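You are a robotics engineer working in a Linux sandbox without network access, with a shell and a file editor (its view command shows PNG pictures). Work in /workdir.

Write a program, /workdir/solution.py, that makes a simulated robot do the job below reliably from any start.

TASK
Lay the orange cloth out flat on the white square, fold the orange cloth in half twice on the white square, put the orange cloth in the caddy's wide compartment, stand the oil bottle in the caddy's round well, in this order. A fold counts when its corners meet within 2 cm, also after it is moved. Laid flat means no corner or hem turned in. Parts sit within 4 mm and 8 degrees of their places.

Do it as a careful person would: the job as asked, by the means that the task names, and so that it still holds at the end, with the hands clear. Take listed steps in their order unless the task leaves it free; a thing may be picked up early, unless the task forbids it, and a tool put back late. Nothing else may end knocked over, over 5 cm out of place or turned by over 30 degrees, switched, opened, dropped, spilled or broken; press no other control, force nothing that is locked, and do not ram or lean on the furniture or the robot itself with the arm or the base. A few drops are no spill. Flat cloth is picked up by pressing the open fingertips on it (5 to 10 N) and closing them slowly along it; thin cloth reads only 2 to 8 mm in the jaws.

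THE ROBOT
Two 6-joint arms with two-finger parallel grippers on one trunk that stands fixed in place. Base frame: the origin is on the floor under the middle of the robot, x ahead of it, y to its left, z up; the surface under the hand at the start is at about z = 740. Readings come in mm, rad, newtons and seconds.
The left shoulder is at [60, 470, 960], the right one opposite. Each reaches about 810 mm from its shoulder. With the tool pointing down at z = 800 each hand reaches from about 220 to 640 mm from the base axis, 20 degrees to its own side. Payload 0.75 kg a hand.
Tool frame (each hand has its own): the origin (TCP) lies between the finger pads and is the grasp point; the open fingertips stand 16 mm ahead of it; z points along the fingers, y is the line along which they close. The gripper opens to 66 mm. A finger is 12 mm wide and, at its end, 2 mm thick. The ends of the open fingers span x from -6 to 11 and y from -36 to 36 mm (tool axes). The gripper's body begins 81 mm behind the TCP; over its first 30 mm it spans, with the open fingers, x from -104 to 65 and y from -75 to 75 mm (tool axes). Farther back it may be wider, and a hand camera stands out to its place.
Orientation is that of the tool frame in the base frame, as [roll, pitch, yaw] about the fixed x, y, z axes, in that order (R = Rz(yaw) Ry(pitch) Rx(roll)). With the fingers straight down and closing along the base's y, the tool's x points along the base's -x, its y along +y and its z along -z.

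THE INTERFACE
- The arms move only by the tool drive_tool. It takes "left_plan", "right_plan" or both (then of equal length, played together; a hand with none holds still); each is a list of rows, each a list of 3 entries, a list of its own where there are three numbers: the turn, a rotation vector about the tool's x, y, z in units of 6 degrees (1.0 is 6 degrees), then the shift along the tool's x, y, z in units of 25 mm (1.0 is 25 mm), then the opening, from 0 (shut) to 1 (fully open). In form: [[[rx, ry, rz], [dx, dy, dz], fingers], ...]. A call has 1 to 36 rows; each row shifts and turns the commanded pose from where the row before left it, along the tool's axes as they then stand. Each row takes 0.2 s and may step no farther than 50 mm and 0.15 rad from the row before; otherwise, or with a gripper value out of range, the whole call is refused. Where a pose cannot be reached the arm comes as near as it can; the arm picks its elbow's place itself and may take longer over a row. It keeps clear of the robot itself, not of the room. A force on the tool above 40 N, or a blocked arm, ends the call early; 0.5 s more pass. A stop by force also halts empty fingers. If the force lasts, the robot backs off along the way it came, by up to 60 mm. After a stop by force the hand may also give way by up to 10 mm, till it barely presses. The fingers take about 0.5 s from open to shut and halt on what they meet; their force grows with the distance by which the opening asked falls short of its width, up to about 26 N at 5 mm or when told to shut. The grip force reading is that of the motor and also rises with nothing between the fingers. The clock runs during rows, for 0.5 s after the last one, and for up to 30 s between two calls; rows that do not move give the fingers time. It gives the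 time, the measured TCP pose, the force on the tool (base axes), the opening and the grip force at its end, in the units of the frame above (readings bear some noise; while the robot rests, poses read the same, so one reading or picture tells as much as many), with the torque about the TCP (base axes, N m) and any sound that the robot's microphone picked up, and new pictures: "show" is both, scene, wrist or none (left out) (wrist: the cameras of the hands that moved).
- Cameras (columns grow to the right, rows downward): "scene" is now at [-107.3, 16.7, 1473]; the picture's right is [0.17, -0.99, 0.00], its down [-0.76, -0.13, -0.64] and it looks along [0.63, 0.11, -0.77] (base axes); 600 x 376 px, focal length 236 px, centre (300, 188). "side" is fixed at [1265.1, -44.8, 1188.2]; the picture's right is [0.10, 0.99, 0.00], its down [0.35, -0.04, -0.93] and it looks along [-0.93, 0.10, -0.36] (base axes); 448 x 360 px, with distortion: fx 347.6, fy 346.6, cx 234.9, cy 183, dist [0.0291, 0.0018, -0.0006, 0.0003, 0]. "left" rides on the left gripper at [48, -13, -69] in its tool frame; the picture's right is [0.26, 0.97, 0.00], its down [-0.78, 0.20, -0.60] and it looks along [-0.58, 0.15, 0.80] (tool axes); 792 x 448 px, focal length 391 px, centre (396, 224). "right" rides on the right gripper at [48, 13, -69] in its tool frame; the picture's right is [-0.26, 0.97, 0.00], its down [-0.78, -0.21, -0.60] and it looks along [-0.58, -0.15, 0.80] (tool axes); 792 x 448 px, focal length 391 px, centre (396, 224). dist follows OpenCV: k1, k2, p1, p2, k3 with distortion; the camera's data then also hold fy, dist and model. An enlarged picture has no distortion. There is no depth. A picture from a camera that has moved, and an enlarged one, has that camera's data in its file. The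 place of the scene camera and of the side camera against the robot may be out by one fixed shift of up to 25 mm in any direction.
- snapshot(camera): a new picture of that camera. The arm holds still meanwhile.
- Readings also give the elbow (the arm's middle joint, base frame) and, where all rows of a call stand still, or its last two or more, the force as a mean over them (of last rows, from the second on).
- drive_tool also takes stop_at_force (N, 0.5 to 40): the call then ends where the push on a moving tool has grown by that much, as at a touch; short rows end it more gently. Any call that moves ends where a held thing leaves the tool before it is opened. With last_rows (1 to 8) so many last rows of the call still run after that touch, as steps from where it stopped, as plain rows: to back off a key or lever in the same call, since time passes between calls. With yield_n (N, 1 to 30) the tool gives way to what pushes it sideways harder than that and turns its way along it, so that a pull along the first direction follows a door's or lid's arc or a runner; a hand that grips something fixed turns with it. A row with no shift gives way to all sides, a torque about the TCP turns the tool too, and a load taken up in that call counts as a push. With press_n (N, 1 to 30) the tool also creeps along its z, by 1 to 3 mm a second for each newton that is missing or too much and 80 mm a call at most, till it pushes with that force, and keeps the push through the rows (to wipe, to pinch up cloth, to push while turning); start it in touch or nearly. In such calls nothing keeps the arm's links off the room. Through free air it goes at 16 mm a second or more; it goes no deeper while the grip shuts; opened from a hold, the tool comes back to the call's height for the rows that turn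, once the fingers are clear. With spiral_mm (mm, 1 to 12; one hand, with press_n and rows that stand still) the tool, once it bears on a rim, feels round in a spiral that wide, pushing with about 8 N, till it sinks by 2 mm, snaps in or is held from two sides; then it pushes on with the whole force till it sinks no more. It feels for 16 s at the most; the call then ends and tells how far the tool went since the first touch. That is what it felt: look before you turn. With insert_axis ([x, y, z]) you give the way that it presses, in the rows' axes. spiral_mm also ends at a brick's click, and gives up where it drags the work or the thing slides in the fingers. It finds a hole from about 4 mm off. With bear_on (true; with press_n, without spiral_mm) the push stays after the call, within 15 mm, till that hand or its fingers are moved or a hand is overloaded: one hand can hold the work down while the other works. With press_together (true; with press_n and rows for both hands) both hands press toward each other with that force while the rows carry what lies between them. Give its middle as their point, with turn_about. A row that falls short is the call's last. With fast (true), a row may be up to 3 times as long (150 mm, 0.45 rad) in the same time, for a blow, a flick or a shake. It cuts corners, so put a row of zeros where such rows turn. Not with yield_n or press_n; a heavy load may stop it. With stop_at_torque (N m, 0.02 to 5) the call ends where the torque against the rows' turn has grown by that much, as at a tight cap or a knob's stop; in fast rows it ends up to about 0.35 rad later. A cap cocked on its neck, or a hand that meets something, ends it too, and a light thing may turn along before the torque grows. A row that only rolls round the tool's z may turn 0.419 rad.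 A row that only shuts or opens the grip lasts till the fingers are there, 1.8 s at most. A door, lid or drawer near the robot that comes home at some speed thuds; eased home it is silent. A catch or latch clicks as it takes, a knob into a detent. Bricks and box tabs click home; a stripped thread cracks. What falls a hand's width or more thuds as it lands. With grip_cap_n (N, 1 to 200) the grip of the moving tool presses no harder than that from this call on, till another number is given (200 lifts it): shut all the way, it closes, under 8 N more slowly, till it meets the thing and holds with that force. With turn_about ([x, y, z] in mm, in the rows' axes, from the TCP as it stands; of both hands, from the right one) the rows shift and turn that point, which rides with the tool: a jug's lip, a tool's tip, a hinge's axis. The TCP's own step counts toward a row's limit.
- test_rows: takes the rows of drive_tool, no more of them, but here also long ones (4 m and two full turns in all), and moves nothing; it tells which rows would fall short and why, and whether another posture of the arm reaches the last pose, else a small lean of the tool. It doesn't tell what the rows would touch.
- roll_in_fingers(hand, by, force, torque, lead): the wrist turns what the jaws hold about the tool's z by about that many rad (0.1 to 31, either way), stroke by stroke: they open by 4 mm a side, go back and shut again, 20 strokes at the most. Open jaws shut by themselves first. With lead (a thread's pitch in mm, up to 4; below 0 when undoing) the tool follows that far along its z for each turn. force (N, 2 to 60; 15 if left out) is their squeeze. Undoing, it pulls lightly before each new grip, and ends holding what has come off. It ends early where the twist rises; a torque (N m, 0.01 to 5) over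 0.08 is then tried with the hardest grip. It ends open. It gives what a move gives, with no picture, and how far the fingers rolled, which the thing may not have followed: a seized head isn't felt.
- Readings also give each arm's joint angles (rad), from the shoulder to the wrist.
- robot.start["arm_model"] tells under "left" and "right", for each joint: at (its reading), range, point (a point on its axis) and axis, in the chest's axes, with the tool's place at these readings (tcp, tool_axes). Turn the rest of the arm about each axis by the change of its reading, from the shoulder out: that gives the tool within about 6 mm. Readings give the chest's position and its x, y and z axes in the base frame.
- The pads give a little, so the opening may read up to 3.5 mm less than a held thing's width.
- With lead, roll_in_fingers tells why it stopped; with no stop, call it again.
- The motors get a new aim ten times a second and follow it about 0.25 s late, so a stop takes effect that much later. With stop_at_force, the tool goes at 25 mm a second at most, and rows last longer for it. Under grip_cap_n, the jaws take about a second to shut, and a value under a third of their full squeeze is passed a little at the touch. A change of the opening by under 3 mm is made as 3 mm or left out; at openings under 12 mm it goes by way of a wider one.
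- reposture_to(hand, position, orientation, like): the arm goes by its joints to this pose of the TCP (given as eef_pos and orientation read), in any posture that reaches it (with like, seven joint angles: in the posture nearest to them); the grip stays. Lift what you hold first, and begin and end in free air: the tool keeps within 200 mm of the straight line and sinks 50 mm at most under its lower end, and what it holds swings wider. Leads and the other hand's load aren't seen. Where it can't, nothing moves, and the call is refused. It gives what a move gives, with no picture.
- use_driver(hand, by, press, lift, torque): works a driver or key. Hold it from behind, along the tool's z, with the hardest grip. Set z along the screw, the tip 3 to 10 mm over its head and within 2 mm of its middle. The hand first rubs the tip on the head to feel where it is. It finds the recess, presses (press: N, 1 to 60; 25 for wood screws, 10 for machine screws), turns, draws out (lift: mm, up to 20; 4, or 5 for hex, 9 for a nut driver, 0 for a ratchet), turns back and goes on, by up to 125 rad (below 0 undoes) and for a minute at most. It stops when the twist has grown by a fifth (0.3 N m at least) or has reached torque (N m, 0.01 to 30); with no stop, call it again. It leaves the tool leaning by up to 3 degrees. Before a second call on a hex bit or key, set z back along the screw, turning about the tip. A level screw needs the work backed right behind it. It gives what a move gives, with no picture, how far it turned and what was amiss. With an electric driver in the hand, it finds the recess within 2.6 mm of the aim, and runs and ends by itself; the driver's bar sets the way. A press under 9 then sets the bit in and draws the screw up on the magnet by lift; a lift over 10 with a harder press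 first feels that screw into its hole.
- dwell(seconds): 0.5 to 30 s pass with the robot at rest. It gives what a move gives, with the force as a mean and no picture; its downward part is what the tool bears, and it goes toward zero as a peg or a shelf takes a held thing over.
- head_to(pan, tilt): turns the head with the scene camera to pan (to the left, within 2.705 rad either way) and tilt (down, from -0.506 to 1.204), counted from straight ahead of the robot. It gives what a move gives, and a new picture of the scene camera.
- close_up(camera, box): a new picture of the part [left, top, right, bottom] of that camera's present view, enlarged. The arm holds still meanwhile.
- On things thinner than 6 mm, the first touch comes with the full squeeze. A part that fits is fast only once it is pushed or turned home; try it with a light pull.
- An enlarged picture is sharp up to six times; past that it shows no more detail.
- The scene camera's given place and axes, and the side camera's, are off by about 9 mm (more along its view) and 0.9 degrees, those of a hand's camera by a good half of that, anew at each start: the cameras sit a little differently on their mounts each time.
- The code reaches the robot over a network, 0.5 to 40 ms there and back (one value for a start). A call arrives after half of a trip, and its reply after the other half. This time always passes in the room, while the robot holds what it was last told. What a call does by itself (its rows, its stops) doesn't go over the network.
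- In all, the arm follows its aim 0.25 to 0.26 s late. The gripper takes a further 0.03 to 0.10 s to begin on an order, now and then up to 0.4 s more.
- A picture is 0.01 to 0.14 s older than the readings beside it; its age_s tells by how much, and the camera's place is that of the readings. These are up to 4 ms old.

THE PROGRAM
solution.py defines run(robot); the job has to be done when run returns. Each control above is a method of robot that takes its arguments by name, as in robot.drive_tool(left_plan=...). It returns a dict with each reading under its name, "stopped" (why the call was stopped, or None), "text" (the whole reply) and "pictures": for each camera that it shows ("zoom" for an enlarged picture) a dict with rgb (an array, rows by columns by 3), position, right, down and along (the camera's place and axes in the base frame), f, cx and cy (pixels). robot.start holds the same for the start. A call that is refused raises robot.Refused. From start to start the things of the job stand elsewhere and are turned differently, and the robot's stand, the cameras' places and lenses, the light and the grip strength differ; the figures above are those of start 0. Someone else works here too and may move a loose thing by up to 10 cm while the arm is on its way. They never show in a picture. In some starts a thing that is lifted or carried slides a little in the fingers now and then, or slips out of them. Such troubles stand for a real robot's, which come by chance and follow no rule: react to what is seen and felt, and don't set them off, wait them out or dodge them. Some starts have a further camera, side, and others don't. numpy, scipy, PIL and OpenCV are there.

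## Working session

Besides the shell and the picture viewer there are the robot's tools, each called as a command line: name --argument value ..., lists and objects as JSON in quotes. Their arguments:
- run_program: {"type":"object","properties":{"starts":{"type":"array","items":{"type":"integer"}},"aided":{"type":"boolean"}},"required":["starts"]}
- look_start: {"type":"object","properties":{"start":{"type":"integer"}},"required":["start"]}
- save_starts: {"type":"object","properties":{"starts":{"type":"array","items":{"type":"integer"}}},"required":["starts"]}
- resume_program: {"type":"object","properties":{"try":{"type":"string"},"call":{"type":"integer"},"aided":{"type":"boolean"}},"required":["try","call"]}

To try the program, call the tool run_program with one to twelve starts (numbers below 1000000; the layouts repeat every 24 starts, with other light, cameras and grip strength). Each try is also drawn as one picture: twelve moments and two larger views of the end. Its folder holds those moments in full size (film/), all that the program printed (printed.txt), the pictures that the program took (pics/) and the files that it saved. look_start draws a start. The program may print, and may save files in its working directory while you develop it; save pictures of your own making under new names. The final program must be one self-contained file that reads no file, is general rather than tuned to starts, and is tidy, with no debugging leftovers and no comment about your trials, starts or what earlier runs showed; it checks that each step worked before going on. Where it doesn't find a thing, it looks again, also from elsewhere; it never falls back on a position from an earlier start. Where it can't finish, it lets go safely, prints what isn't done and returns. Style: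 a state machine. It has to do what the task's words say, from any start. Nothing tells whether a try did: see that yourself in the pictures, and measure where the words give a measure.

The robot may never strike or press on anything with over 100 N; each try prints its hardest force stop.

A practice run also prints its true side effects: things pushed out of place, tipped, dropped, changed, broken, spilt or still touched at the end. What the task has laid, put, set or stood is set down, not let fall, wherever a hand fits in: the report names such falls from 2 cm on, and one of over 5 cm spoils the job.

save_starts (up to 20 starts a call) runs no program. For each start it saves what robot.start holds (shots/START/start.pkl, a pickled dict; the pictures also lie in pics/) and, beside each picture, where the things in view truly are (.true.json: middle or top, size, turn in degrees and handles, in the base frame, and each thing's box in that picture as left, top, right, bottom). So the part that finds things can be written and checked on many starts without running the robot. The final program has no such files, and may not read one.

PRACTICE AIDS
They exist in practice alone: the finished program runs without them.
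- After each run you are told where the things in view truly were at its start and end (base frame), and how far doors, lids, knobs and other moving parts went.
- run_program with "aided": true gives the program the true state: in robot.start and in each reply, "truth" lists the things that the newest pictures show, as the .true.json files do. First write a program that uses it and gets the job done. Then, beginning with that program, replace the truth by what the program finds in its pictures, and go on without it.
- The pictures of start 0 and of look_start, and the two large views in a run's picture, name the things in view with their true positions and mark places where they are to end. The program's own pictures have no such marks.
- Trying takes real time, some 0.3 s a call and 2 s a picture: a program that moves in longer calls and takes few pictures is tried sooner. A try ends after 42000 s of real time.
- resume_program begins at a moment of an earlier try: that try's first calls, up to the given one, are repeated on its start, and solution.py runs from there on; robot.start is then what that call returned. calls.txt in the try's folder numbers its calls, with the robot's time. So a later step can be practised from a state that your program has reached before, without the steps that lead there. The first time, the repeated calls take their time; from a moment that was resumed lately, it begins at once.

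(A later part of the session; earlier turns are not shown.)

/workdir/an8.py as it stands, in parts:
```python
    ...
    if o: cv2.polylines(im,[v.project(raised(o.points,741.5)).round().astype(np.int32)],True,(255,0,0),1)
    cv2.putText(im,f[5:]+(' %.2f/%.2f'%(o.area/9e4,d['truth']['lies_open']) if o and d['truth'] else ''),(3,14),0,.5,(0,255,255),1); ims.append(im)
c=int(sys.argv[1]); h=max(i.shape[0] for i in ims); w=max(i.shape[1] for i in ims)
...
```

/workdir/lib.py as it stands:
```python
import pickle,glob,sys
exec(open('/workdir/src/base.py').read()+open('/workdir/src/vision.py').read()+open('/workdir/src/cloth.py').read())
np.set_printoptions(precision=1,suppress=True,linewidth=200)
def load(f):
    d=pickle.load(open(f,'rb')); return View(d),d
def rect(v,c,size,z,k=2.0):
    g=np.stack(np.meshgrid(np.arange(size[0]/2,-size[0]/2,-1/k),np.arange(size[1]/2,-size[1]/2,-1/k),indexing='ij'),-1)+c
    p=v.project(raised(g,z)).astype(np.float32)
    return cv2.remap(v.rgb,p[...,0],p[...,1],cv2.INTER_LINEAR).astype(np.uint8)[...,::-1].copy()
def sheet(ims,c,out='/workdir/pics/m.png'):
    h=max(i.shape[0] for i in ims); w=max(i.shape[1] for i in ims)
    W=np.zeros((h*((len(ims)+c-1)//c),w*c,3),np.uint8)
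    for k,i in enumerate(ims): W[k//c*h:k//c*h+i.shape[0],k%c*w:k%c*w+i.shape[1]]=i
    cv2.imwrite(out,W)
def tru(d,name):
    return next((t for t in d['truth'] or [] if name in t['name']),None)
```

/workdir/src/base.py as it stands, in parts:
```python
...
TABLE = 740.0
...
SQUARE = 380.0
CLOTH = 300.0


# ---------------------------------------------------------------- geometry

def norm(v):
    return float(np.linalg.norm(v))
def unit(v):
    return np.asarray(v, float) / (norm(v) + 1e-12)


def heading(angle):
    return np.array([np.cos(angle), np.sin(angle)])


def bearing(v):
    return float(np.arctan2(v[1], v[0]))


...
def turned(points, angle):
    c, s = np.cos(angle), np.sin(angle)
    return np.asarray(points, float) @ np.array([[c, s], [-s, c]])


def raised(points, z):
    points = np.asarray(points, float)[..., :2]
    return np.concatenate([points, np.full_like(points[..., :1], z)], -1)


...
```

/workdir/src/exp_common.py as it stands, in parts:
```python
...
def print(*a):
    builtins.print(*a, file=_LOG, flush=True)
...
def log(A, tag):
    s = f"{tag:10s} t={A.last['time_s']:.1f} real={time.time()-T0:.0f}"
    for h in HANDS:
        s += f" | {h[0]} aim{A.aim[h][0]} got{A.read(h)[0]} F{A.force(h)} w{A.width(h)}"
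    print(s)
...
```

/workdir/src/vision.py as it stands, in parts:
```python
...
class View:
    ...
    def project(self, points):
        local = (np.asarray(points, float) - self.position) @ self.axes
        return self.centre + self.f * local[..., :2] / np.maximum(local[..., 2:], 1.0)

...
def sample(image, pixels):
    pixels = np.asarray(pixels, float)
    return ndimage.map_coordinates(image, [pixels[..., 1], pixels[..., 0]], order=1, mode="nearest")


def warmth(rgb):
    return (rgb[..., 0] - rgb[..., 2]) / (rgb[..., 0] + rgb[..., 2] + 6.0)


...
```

View /workdir/pics/m.png

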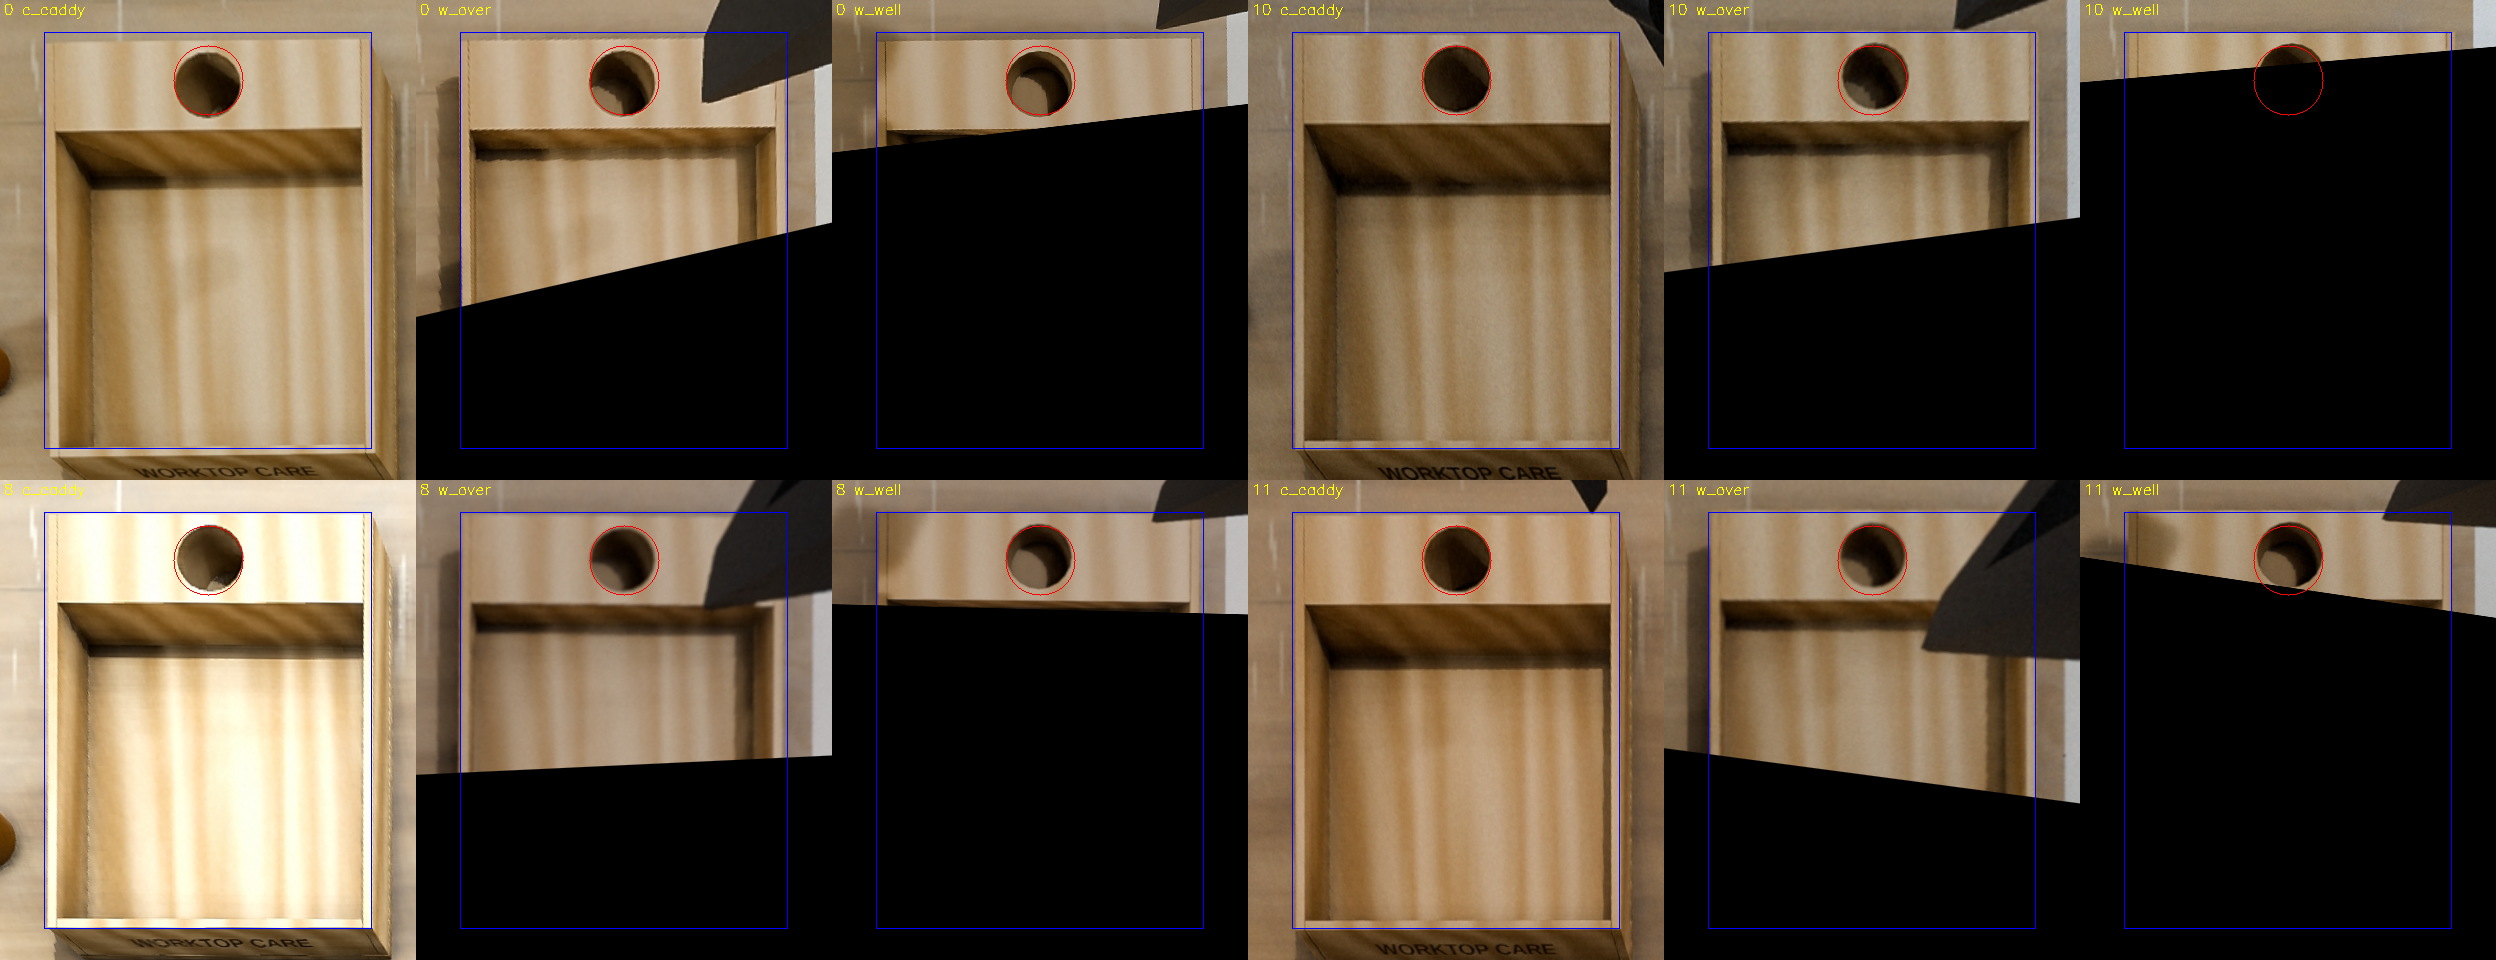

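```bash
cd /workdir
python3 - <<'E'
from lib import *
ims=[]
for s in (2,10,8):
  fs=sorted(glob.glob(f'runs/008_start{s}/v*.pkl'))
  for f in fs[:10]:
    v,d=load(f); t=d['truth']; c=np.array(t['centre'][:2])+d['dS']
    im=rect(v,c,(420,420),741,0.95)
    cv2.putText(im,f[9:-4]+' %.2f'%t['lies_open'],(3,14),0,.5,(255,0,0),1); ims.append(im)
sheet(ims,5)
E
```

```text
(no output)
```

View /workdir/pics/m.png

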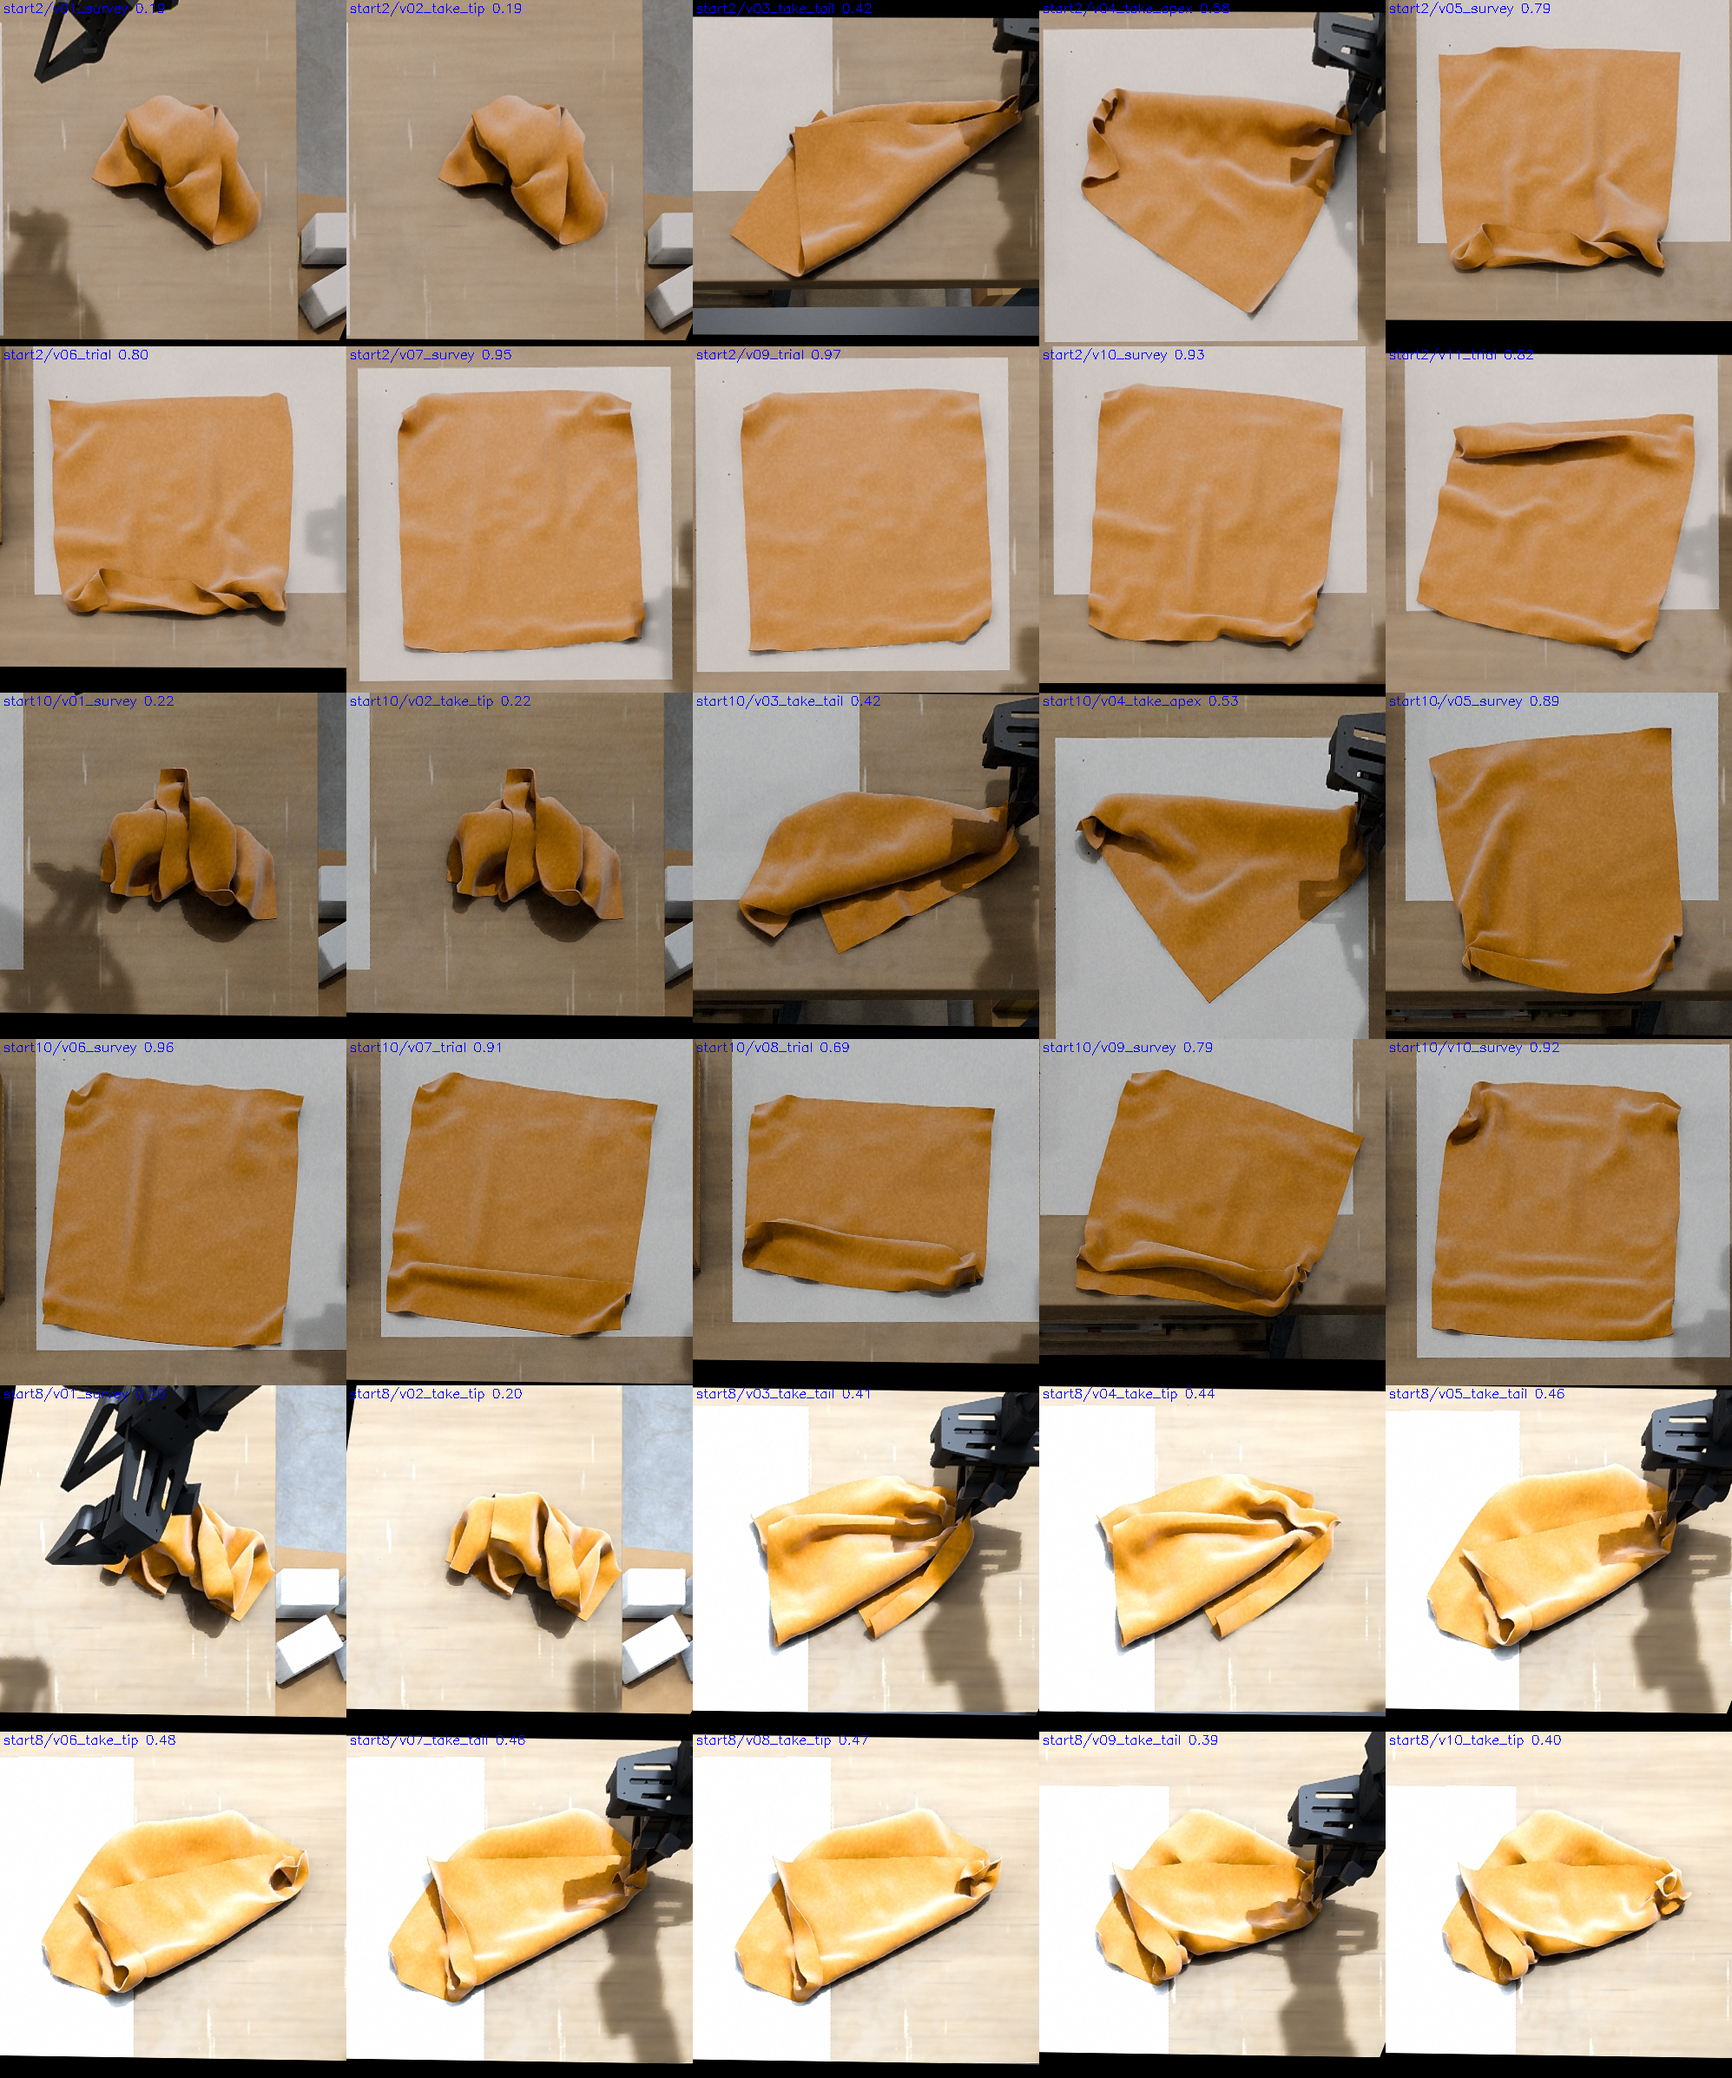

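```bash
cd /workdir; python3 - <<'E'
from lib import *
ims=[]
for s in (10,8,11,13,15,17):
    v,d=load(f'runs/011_start{s}/c_bottle.pkl'); t=tru(d,'bottle')
    if not t: print(s,'none'); continue
    B=np.array(t['centre'][:2])+d['dS']
    n=unit(turned(B-v.position[:2],np.pi/2))
    u,z=np.meshgrid(np.arange(40,-40,-.25),np.arange(875,715,-.25))
    p=v.project(np.stack([B[0]+u*n[0],B[1]+u*n[1],z],-1)).astype(np.float32)
    im=cv2.remap(v.rgb,p[...,0],p[...,1],cv2.INTER_LINEAR).astype(np.uint8)[...,::-1].copy()
    for zz in (740,760,780,800,820,840,854): cv2.line(im,(150,int((875-zz)*4)),(170,int((875-zz)*4)),(255,0,0)); cv2.putText(im,str(zz),(0,int((875-zz)*4)),0,.4,(255,0,0))
    for uu in (-20,-13,13,20): cv2.line(im,(int((40-uu)*4),0),(int((40-uu)*4),640),(0,255,0))
    ims.append(im); print(s,t['yaw'],[v.rgb[tuple(v.project(np.r_[B,zz]).astype(int)[::-1])] for zz in (745,780,815,853)])
for s in (0,10,8,11,13,15):
    v,d=load(f'runs/011_start{s}/w_bot.pkl'); t=tru(d,'bottle'); B=np.array(t['centre'][:2])+d['dS']
    im=rect(v,B,(80,80),854,4); cv2.circle(im,(160,160),52,(0,255,0)); ims.append(im)
sheet(ims,6)
E
```

```text
10 -93.0 [array([44., 22.,  2.], dtype=float32), array([114., 104.,  91.], dtype=float32), array([63., 32.,  2.], dtype=float32), array([68., 72., 76.], dtype=float32)]
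8 -120.0 [array([93., 51.,  1.], dtype=float32), array([208., 208., 199.], dtype=float32), array([142.,  82.,   6.], dtype=float32), array([ 77.,  85., 100.], dtype=float32)]
11 -123.0 [array([50., 21.,  0.], dtype=float32), array([121., 105.,  85.], dtype=float32), array([80., 37.,  0.], dtype=float32), array([54., 52., 55.], dtype=float32)]
13 -74.0 [array([66., 32.,  0.], dtype=float32), array([148., 135., 116.], dtype=float32), array([104.,  56.,   3.], dtype=float32), array([ 98.,  99., 101.], dtype=float32)]
15 -117.0 [array([58., 29.,  0.], dtype=float32), array([138., 127., 107.], dtype=float32), array([88., 48.,  0.], dtype=float32), array([54., 58., 61.], dtype=float32)]
17 -104.0 [array([82., 41.,  0.], dtype=float32), array([168., 157., 139.], dtype=float32), array([120.,  65.,   0.], dtype=float32), array([46., 47., 50.], dtype=float32)]
```

View /workdir/pics/m.png

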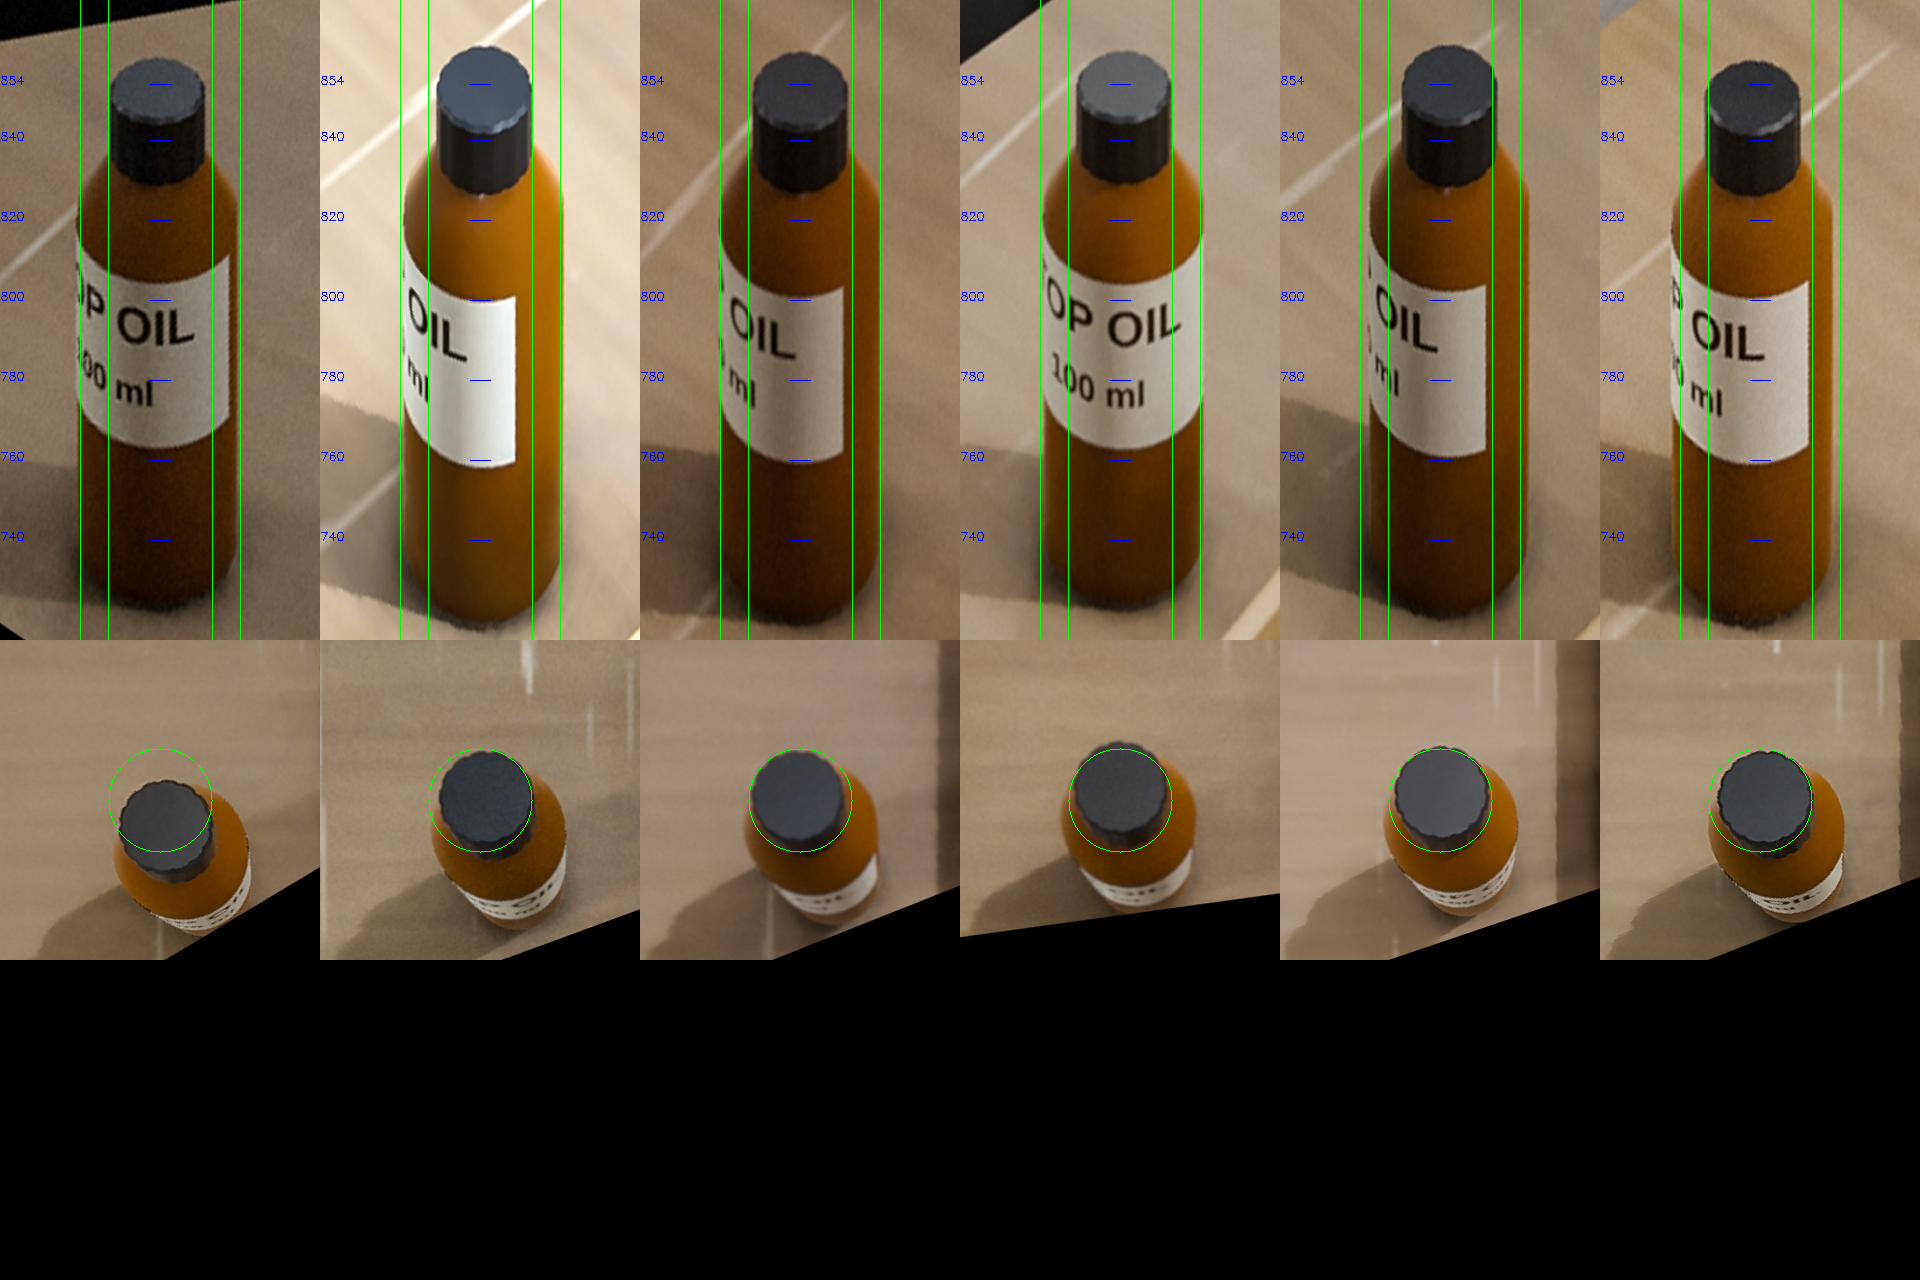

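```bash
cd /workdir; cat > src/things.py <<'E'


# ---------------------------------------------------------------- the caddy and the bottle

def arc(radius, z, middle, width, count=16):
    angles = middle + np.linspace(-width / 2, width / 2, count, endpoint=width < 6)
    return raised(radius * heading(angles).T, z)


def edge_contrast(view, image, edge, places, gap):
    """For each place, how much higher the image is inside each point of edge(gap) than outside it."""
    inner, outer = (sample(image, view.project(raised(places, 0.0)[..., None, :] + edge(d))) for d in (-gap, gap))
    return inner - outer


def best_place(score, around, reach):
    """The place within reach where score(places, gap) peaks, searched ever finer, and its score."""
    peak = 0.0
    for step, gap in ((2.5, 3.0), (0.7, 1.6), (0.2, 0.9)):
        marks = np.arange(-reach, reach + step / 2, step)
        places = around + np.stack(np.meshgrid(marks, marks), -1).reshape(-1, 2)
        scores = score(places, gap)
        around, reach, peak = places[np.argmax(scores)], 2 * step, max(peak, scores.max())
    return around, peak


def find_well(view, around, reach):
    """The middle of the well's rim: a round hole, darker than the wood all round it."""
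    rgb = cv2.GaussianBlur(view.rgb, (0, 0), 0.8)
    dark = -np.log(rgb[..., 1] + 10)

    def score(places, gap):
        contrast = edge_contrast(view, dark, lambda d: arc(WELL / 2 + d, CADDY_TOP, 0.0, 2 * np.pi, 24), places, gap)
        return np.clip(contrast, -0.5, 0.5).mean(1) if gap > 2 else np.clip(contrast, -0.5, 0.9).mean(1)

    place, peak = best_place(score, around, reach)
    return place if peak > 0.33 else None


def caddy_yaw(view, well):
    """The heading from the compartment to the well, from the compartment's rim."""
    light = np.log(cv2.GaussianBlur(view.rgb[..., 1], (0, 0), 0.8) + 10)
    along = np.linspace(-0.45, 0.45, 30)

    def contrast(yaw):
        total = 0.0
        for middle, outward in (((COMPARTMENT[0] / 2, 0), (1, 0)), ((0, COMPARTMENT[1] / 2), (0, 1)),
                                ((0, -COMPARTMENT[1] / 2), (0, -1))):
            edge = np.add(middle, along[:, None] * turned(outward, np.pi / 2) * COMPARTMENT) - [WELL_TO_COMPARTMENT, 0]
            inner, outer = (sample(light, view.project(raised(well + turned(edge + d * np.array(outward), yaw), CADDY_TOP)))
                            for d in (-2.5, 2.5))
            total += np.clip(outer - inner, -0.3, 0.3).mean()
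        return total

    yaws = np.arange(-0.8, 0.8, 0.01)
    return float(yaws[np.argmax(ndimage.uniform_filter1d([contrast(yaw) for yaw in yaws], 3))])


def find_bottle(view, around, reach, foot=TABLE, with_body=True):
    """Where the bottle stands, from the outlines of its grey cap and its brown body."""
    warm = warmth(cv2.GaussianBlur(view.rgb, (0, 0), 0.8))
    grey, brown = np.interp(warm, [0.0, 0.2], [1.0, 0.0]), np.interp(warm, [0.4, 0.75], [0.0, 1.0])
    away = bearing(around - view.position[:2])

    def cap(d):
        return np.vstack([arc(CAP / 2 + d, foot + BOTTLE_HEIGHT, away, np.pi),
                          arc(CAP / 2 + d, foot + BOTTLE_HEIGHT - CAP_HEIGHT, away + np.pi, np.pi)])

    def body(d):
        return np.vstack([arc(BOTTLE / 2 + d, foot + height, away, np.pi, 2) for height in (8, 16, 24, 32, 80, 84)])

    def score(places, gap):
        fit = edge_contrast(view, grey, cap, places, gap).mean(1)
        return np.sqrt(np.maximum(fit, 0) * np.maximum(edge_contrast(view, brown, body, places, gap).mean(1), 0)) if with_body else fit

    place, peak = best_place(score, around, reach)
    return place if peak > 0.5 else None
E
python3 - <<'E'
s=open('/workdir/src/base.py').read()
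s=s.replace("CLOTH = 300.0\n","""CLOTH = 300.0
CADDY_TOP, CADDY_FLOOR = TABLE + 40.0, TABLE + 6.0
COMPARTMENT = np.array([196.0, 190.0])
WELL, WELL_TO_COMPARTMENT = 41.5, 126.5
BOTTLE, BOTTLE_HEIGHT, CAP, CAP_HEIGHT = 40.0, 114.0, 23.5, 16.0
""")
open('/workdir/src/base.py','w').write(s)
s=open('/workdir/lib.py').read()
s=s.replace("open('/workdir/src/cloth.py').read())","open('/workdir/src/cloth.py').read()+open('/workdir/src/things.py').read())")
open('/workdir/lib.py','w').write(s)
E
cat > t1.py <<'E'
from lib import *
import time, lib
bp=lib.best_place
def spy(*a):
    r=bp(*a); spy.p=r[1]; return r
lib.best_place=spy
for s in (0,2,4,5,8,10,11,12,13,15,17,21):
    out=f'{s:2d}'
    v,d=load(f'runs/011_start{s}/c_scene.pkl'); S=d['square']; W=S+[101.5,330]; B=np.array(tru(d,'bottle')['centre'][:2])+d['dS']
    t0=time.time(); w=find_well(v,W+[20,-30],140); out+=f' well {None if w is None else w-W} {spy.p:.2f} yaw {caddy_yaw(v,w):.2f}'
    b=find_bottle(v,S+[0,480],190); out+=f' bot {None if b is None else b-B} {spy.p:.2f} t{time.time()-t0:.1f}'
    for t in ('w_over','w_well'):
        v,d=load(f'runs/011_start{s}/{t}.pkl'); w=find_well(v,W,20); out+=f' {t} {None if w is None else w-W} {spy.p:.2f}'
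    v,d=load(f'runs/011_start{s}/w_bot.pkl'); b=find_bottle(v,B,30,with_body=False); out+=f' cap {None if b is None else b-B} {spy.p:.2f}'
    print(out)
E
python3 t1.py
```

```text
 0 well [-3.8  1.2] 0.71 yaw 0.02 bot None 0.49 t0.4 w_over [-3.7  1.5] 0.76 w_well [-3.8  0.9] 0.77 cap [-7.5 -1.8] 0.90
 2 well [-0.7  0.3] 0.80 yaw 0.01 bot [-4.8 -2.5] 0.50 t0.3 w_over [-1.6  1.7] 0.68 w_well [-1.7  1.2] 0.67 cap [-0.1  1.2] 0.80
 4 well [-0.3 -0.3] 0.90 yaw 0.00 bot [-2.4 -3.4] 0.56 t0.3 w_over [ 0.9 -1. ] 0.76 w_well [-0.1 -1.3] 0.82 cap [-1.  -2.3] 0.58
 5 well [ 1.3 -0.4] 0.69 yaw 0.00 bot None 0.22 t0.3 w_over [ 1.  -0.7] 0.79 w_well [ 1.5 -1.7] 0.81 cap [ 1.4 -2.6] 0.77
 8 well [-0.1 -0.9] 0.80 yaw 0.00 bot [1.3 1.8] 0.56 t0.3 w_over [-0.9  2.5] 0.65 w_well [0.8 1.2] 0.79 cap [4.4 2.7] 0.81
10 well [-0.4 -0.1] 0.90 yaw 0.01 bot [-3.3 -1.2] 0.61 t0.3 w_over [ 0.9 -1.7] 0.83 w_well [ 0.4 -2.5] 0.54 cap [ 0.4 -1.4] 0.90
11 well [ 0.2 -0.1] 0.82 yaw 0.01 bot [-4.3 -2.3] 0.65 t0.3 w_over [1.5 0.5] 0.74 w_well [ 1.8 -0.7] 0.76 cap [ 2.2 -0.3] 0.94
12 well [ 2.4 -1. ] 0.85 yaw 0.00 bot None 0.50 t0.3 w_over [ 1.9 -0.5] 0.68 w_well [ 1.4 -0.8] 0.47 cap [6.  2.1] 0.65
13 well [ 1.  -0.1] 0.72 yaw 0.00 bot None 0.44 t0.2 w_over [ 2.2 -0.8] 0.79 w_well [ 1.7 -1.3] 0.58 cap [5.1 0.6] 0.83
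15 well [ 1.9 -0.6] 0.82 yaw 0.00 bot [-0.6 -2.4] 0.61 t0.2 w_over [ 0.8 -0.6] 0.81 w_well [ 0.5 -1. ] 0.80 cap [3.5 0.1] 0.91
17 well [-1.7  0.3] 0.79 yaw 0.01 bot [-6.9 -2.8] 0.63 t0.2 w_over [-1.7 -0.8] 0.77 w_well [-1.9 -1.3] 0.78 cap [-0.2 -0.7] 0.85
21 well [-1.2 -0.1] 0.79 yaw 0.01 bot [-4.2 -2.2] 0.55 t0.2 w_over [-1.4 -0.1] 0.78 w_well [-1.8 -0.5] 0.75 cap [0.3 1.1] 0.82
```

```bash
cd /workdir; python3 - <<'E'
s=open('/workdir/src/things.py').read()
s=s.replace("""    warm = warmth(cv2.GaussianBlur(view.rgb, (0, 0), 0.8))
    grey, brown = np.interp(warm, [0.0, 0.2], [1.0, 0.0]), np.interp(warm, [0.4, 0.75], [0.0, 1.0])
""","""    rgb = cv2.GaussianBlur(view.rgb, (0, 0), 0.8)
    colour = rgb[..., 0] - rgb[..., 2]
    grey = np.interp(colour / max(np.percentile(colour, 75), 10.0), [0.15, 0.6], [1.0, 0.0])
    brown = np.interp(warmth(rgb), [0.35, 0.6], [0.0, 1.0])
""").replace("(8, 16, 24, 32, 80, 84)","(4, 10, 16, 22, 28, 80)").replace("peak > 0.5 else","peak > 0.45 else")
open('/workdir/src/things.py','w').write(s)
E
python3 t1.py; python3 - <<'E'
from lib import *
ims=[]
for s in (0,5,12,13,8,21):
    v,d=load(f'runs/011_start{s}/c_scene.pkl'); ims.append(v.rgb.astype(np.uint8)[...,::-1])
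sheet(ims,3)
E
```

```text
 0 well [-3.8  1.2] 0.71 yaw 0.02 bot [-5.4  0.2] 0.65 t0.3 w_over [-3.7  1.5] 0.76 w_well [-3.8  0.9] 0.77 cap [-6.6 -1.4] 0.99
 2 well [-0.7  0.3] 0.80 yaw 0.01 bot [-2.2 -2.4] 0.90 t0.3 w_over [-1.6  1.7] 0.68 w_well [-1.7  1.2] 0.67 cap [-2.3 -0.3] 0.99
 4 well [-0.3 -0.3] 0.90 yaw 0.00 bot [-0.9 -1.3] 0.86 t0.2 w_over [ 0.9 -1. ] 0.76 w_well [-0.1 -1.3] 0.82 cap [ 0.  -1.9] 0.94
 5 well [ 1.3 -0.4] 0.69 yaw 0.00 bot None 0.19 t0.2 w_over [ 1.  -0.7] 0.79 w_well [ 1.5 -1.7] 0.81 cap [ 2.2 -2.1] 0.98
 8 well [-0.1 -0.9] 0.80 yaw 0.00 bot [1. 1.] 0.87 t0.3 w_over [-0.9  2.5] 0.65 w_well [0.8 1.2] 0.79 cap [0.8 0.7] 0.97
10 well [-0.4 -0.1] 0.90 yaw 0.01 bot [-1.4 -0.1] 0.99 t0.2 w_over [ 0.9 -1.7] 0.83 w_well [ 0.4 -2.5] 0.54 cap [ 0.8 -1.2] 1.00
11 well [ 0.2 -0.1] 0.82 yaw 0.01 bot [-2.6 -1.7] 0.91 t0.2 w_over [1.5 0.5] 0.74 w_well [ 1.8 -0.7] 0.76 cap [2.9 0. ] 0.99
12 well [ 2.4 -1. ] 0.85 yaw 0.00 bot [ 2.6 -0.5] 0.92 t0.2 w_over [ 1.9 -0.5] 0.68 w_well [ 1.4 -0.8] 0.47 cap [0.9 0. ] 0.90
13 well [ 1.  -0.1] 0.72 yaw 0.00 bot [-0.1  0. ] 0.82 t0.2 w_over [ 2.2 -0.8] 0.79 w_well [ 1.7 -1.3] 0.58 cap [ 1.8 -0.3] 1.00
15 well [ 1.9 -0.6] 0.82 yaw 0.00 bot [ 1.3 -2. ] 0.88 t0.2 w_over [ 0.8 -0.6] 0.81 w_well [ 0.5 -1. ] 0.80 cap [ 0.6 -1. ] 1.00
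17 well [-1.7  0.3] 0.79 yaw 0.01 bot [-5.4 -2.3] 0.87 t0.2 w_over [-1.7 -0.8] 0.77 w_well [-1.9 -1.3] 0.78 cap [-2.9 -2.1] 0.99
21 well [-1.2 -0.1] 0.79 yaw 0.01 bot [-2.8 -2. ] 0.83 t0.2 w_over [-1.4 -0.1] 0.78 w_well [-1.8 -0.5] 0.75 cap [-3.4 -0.1] 0.99
```

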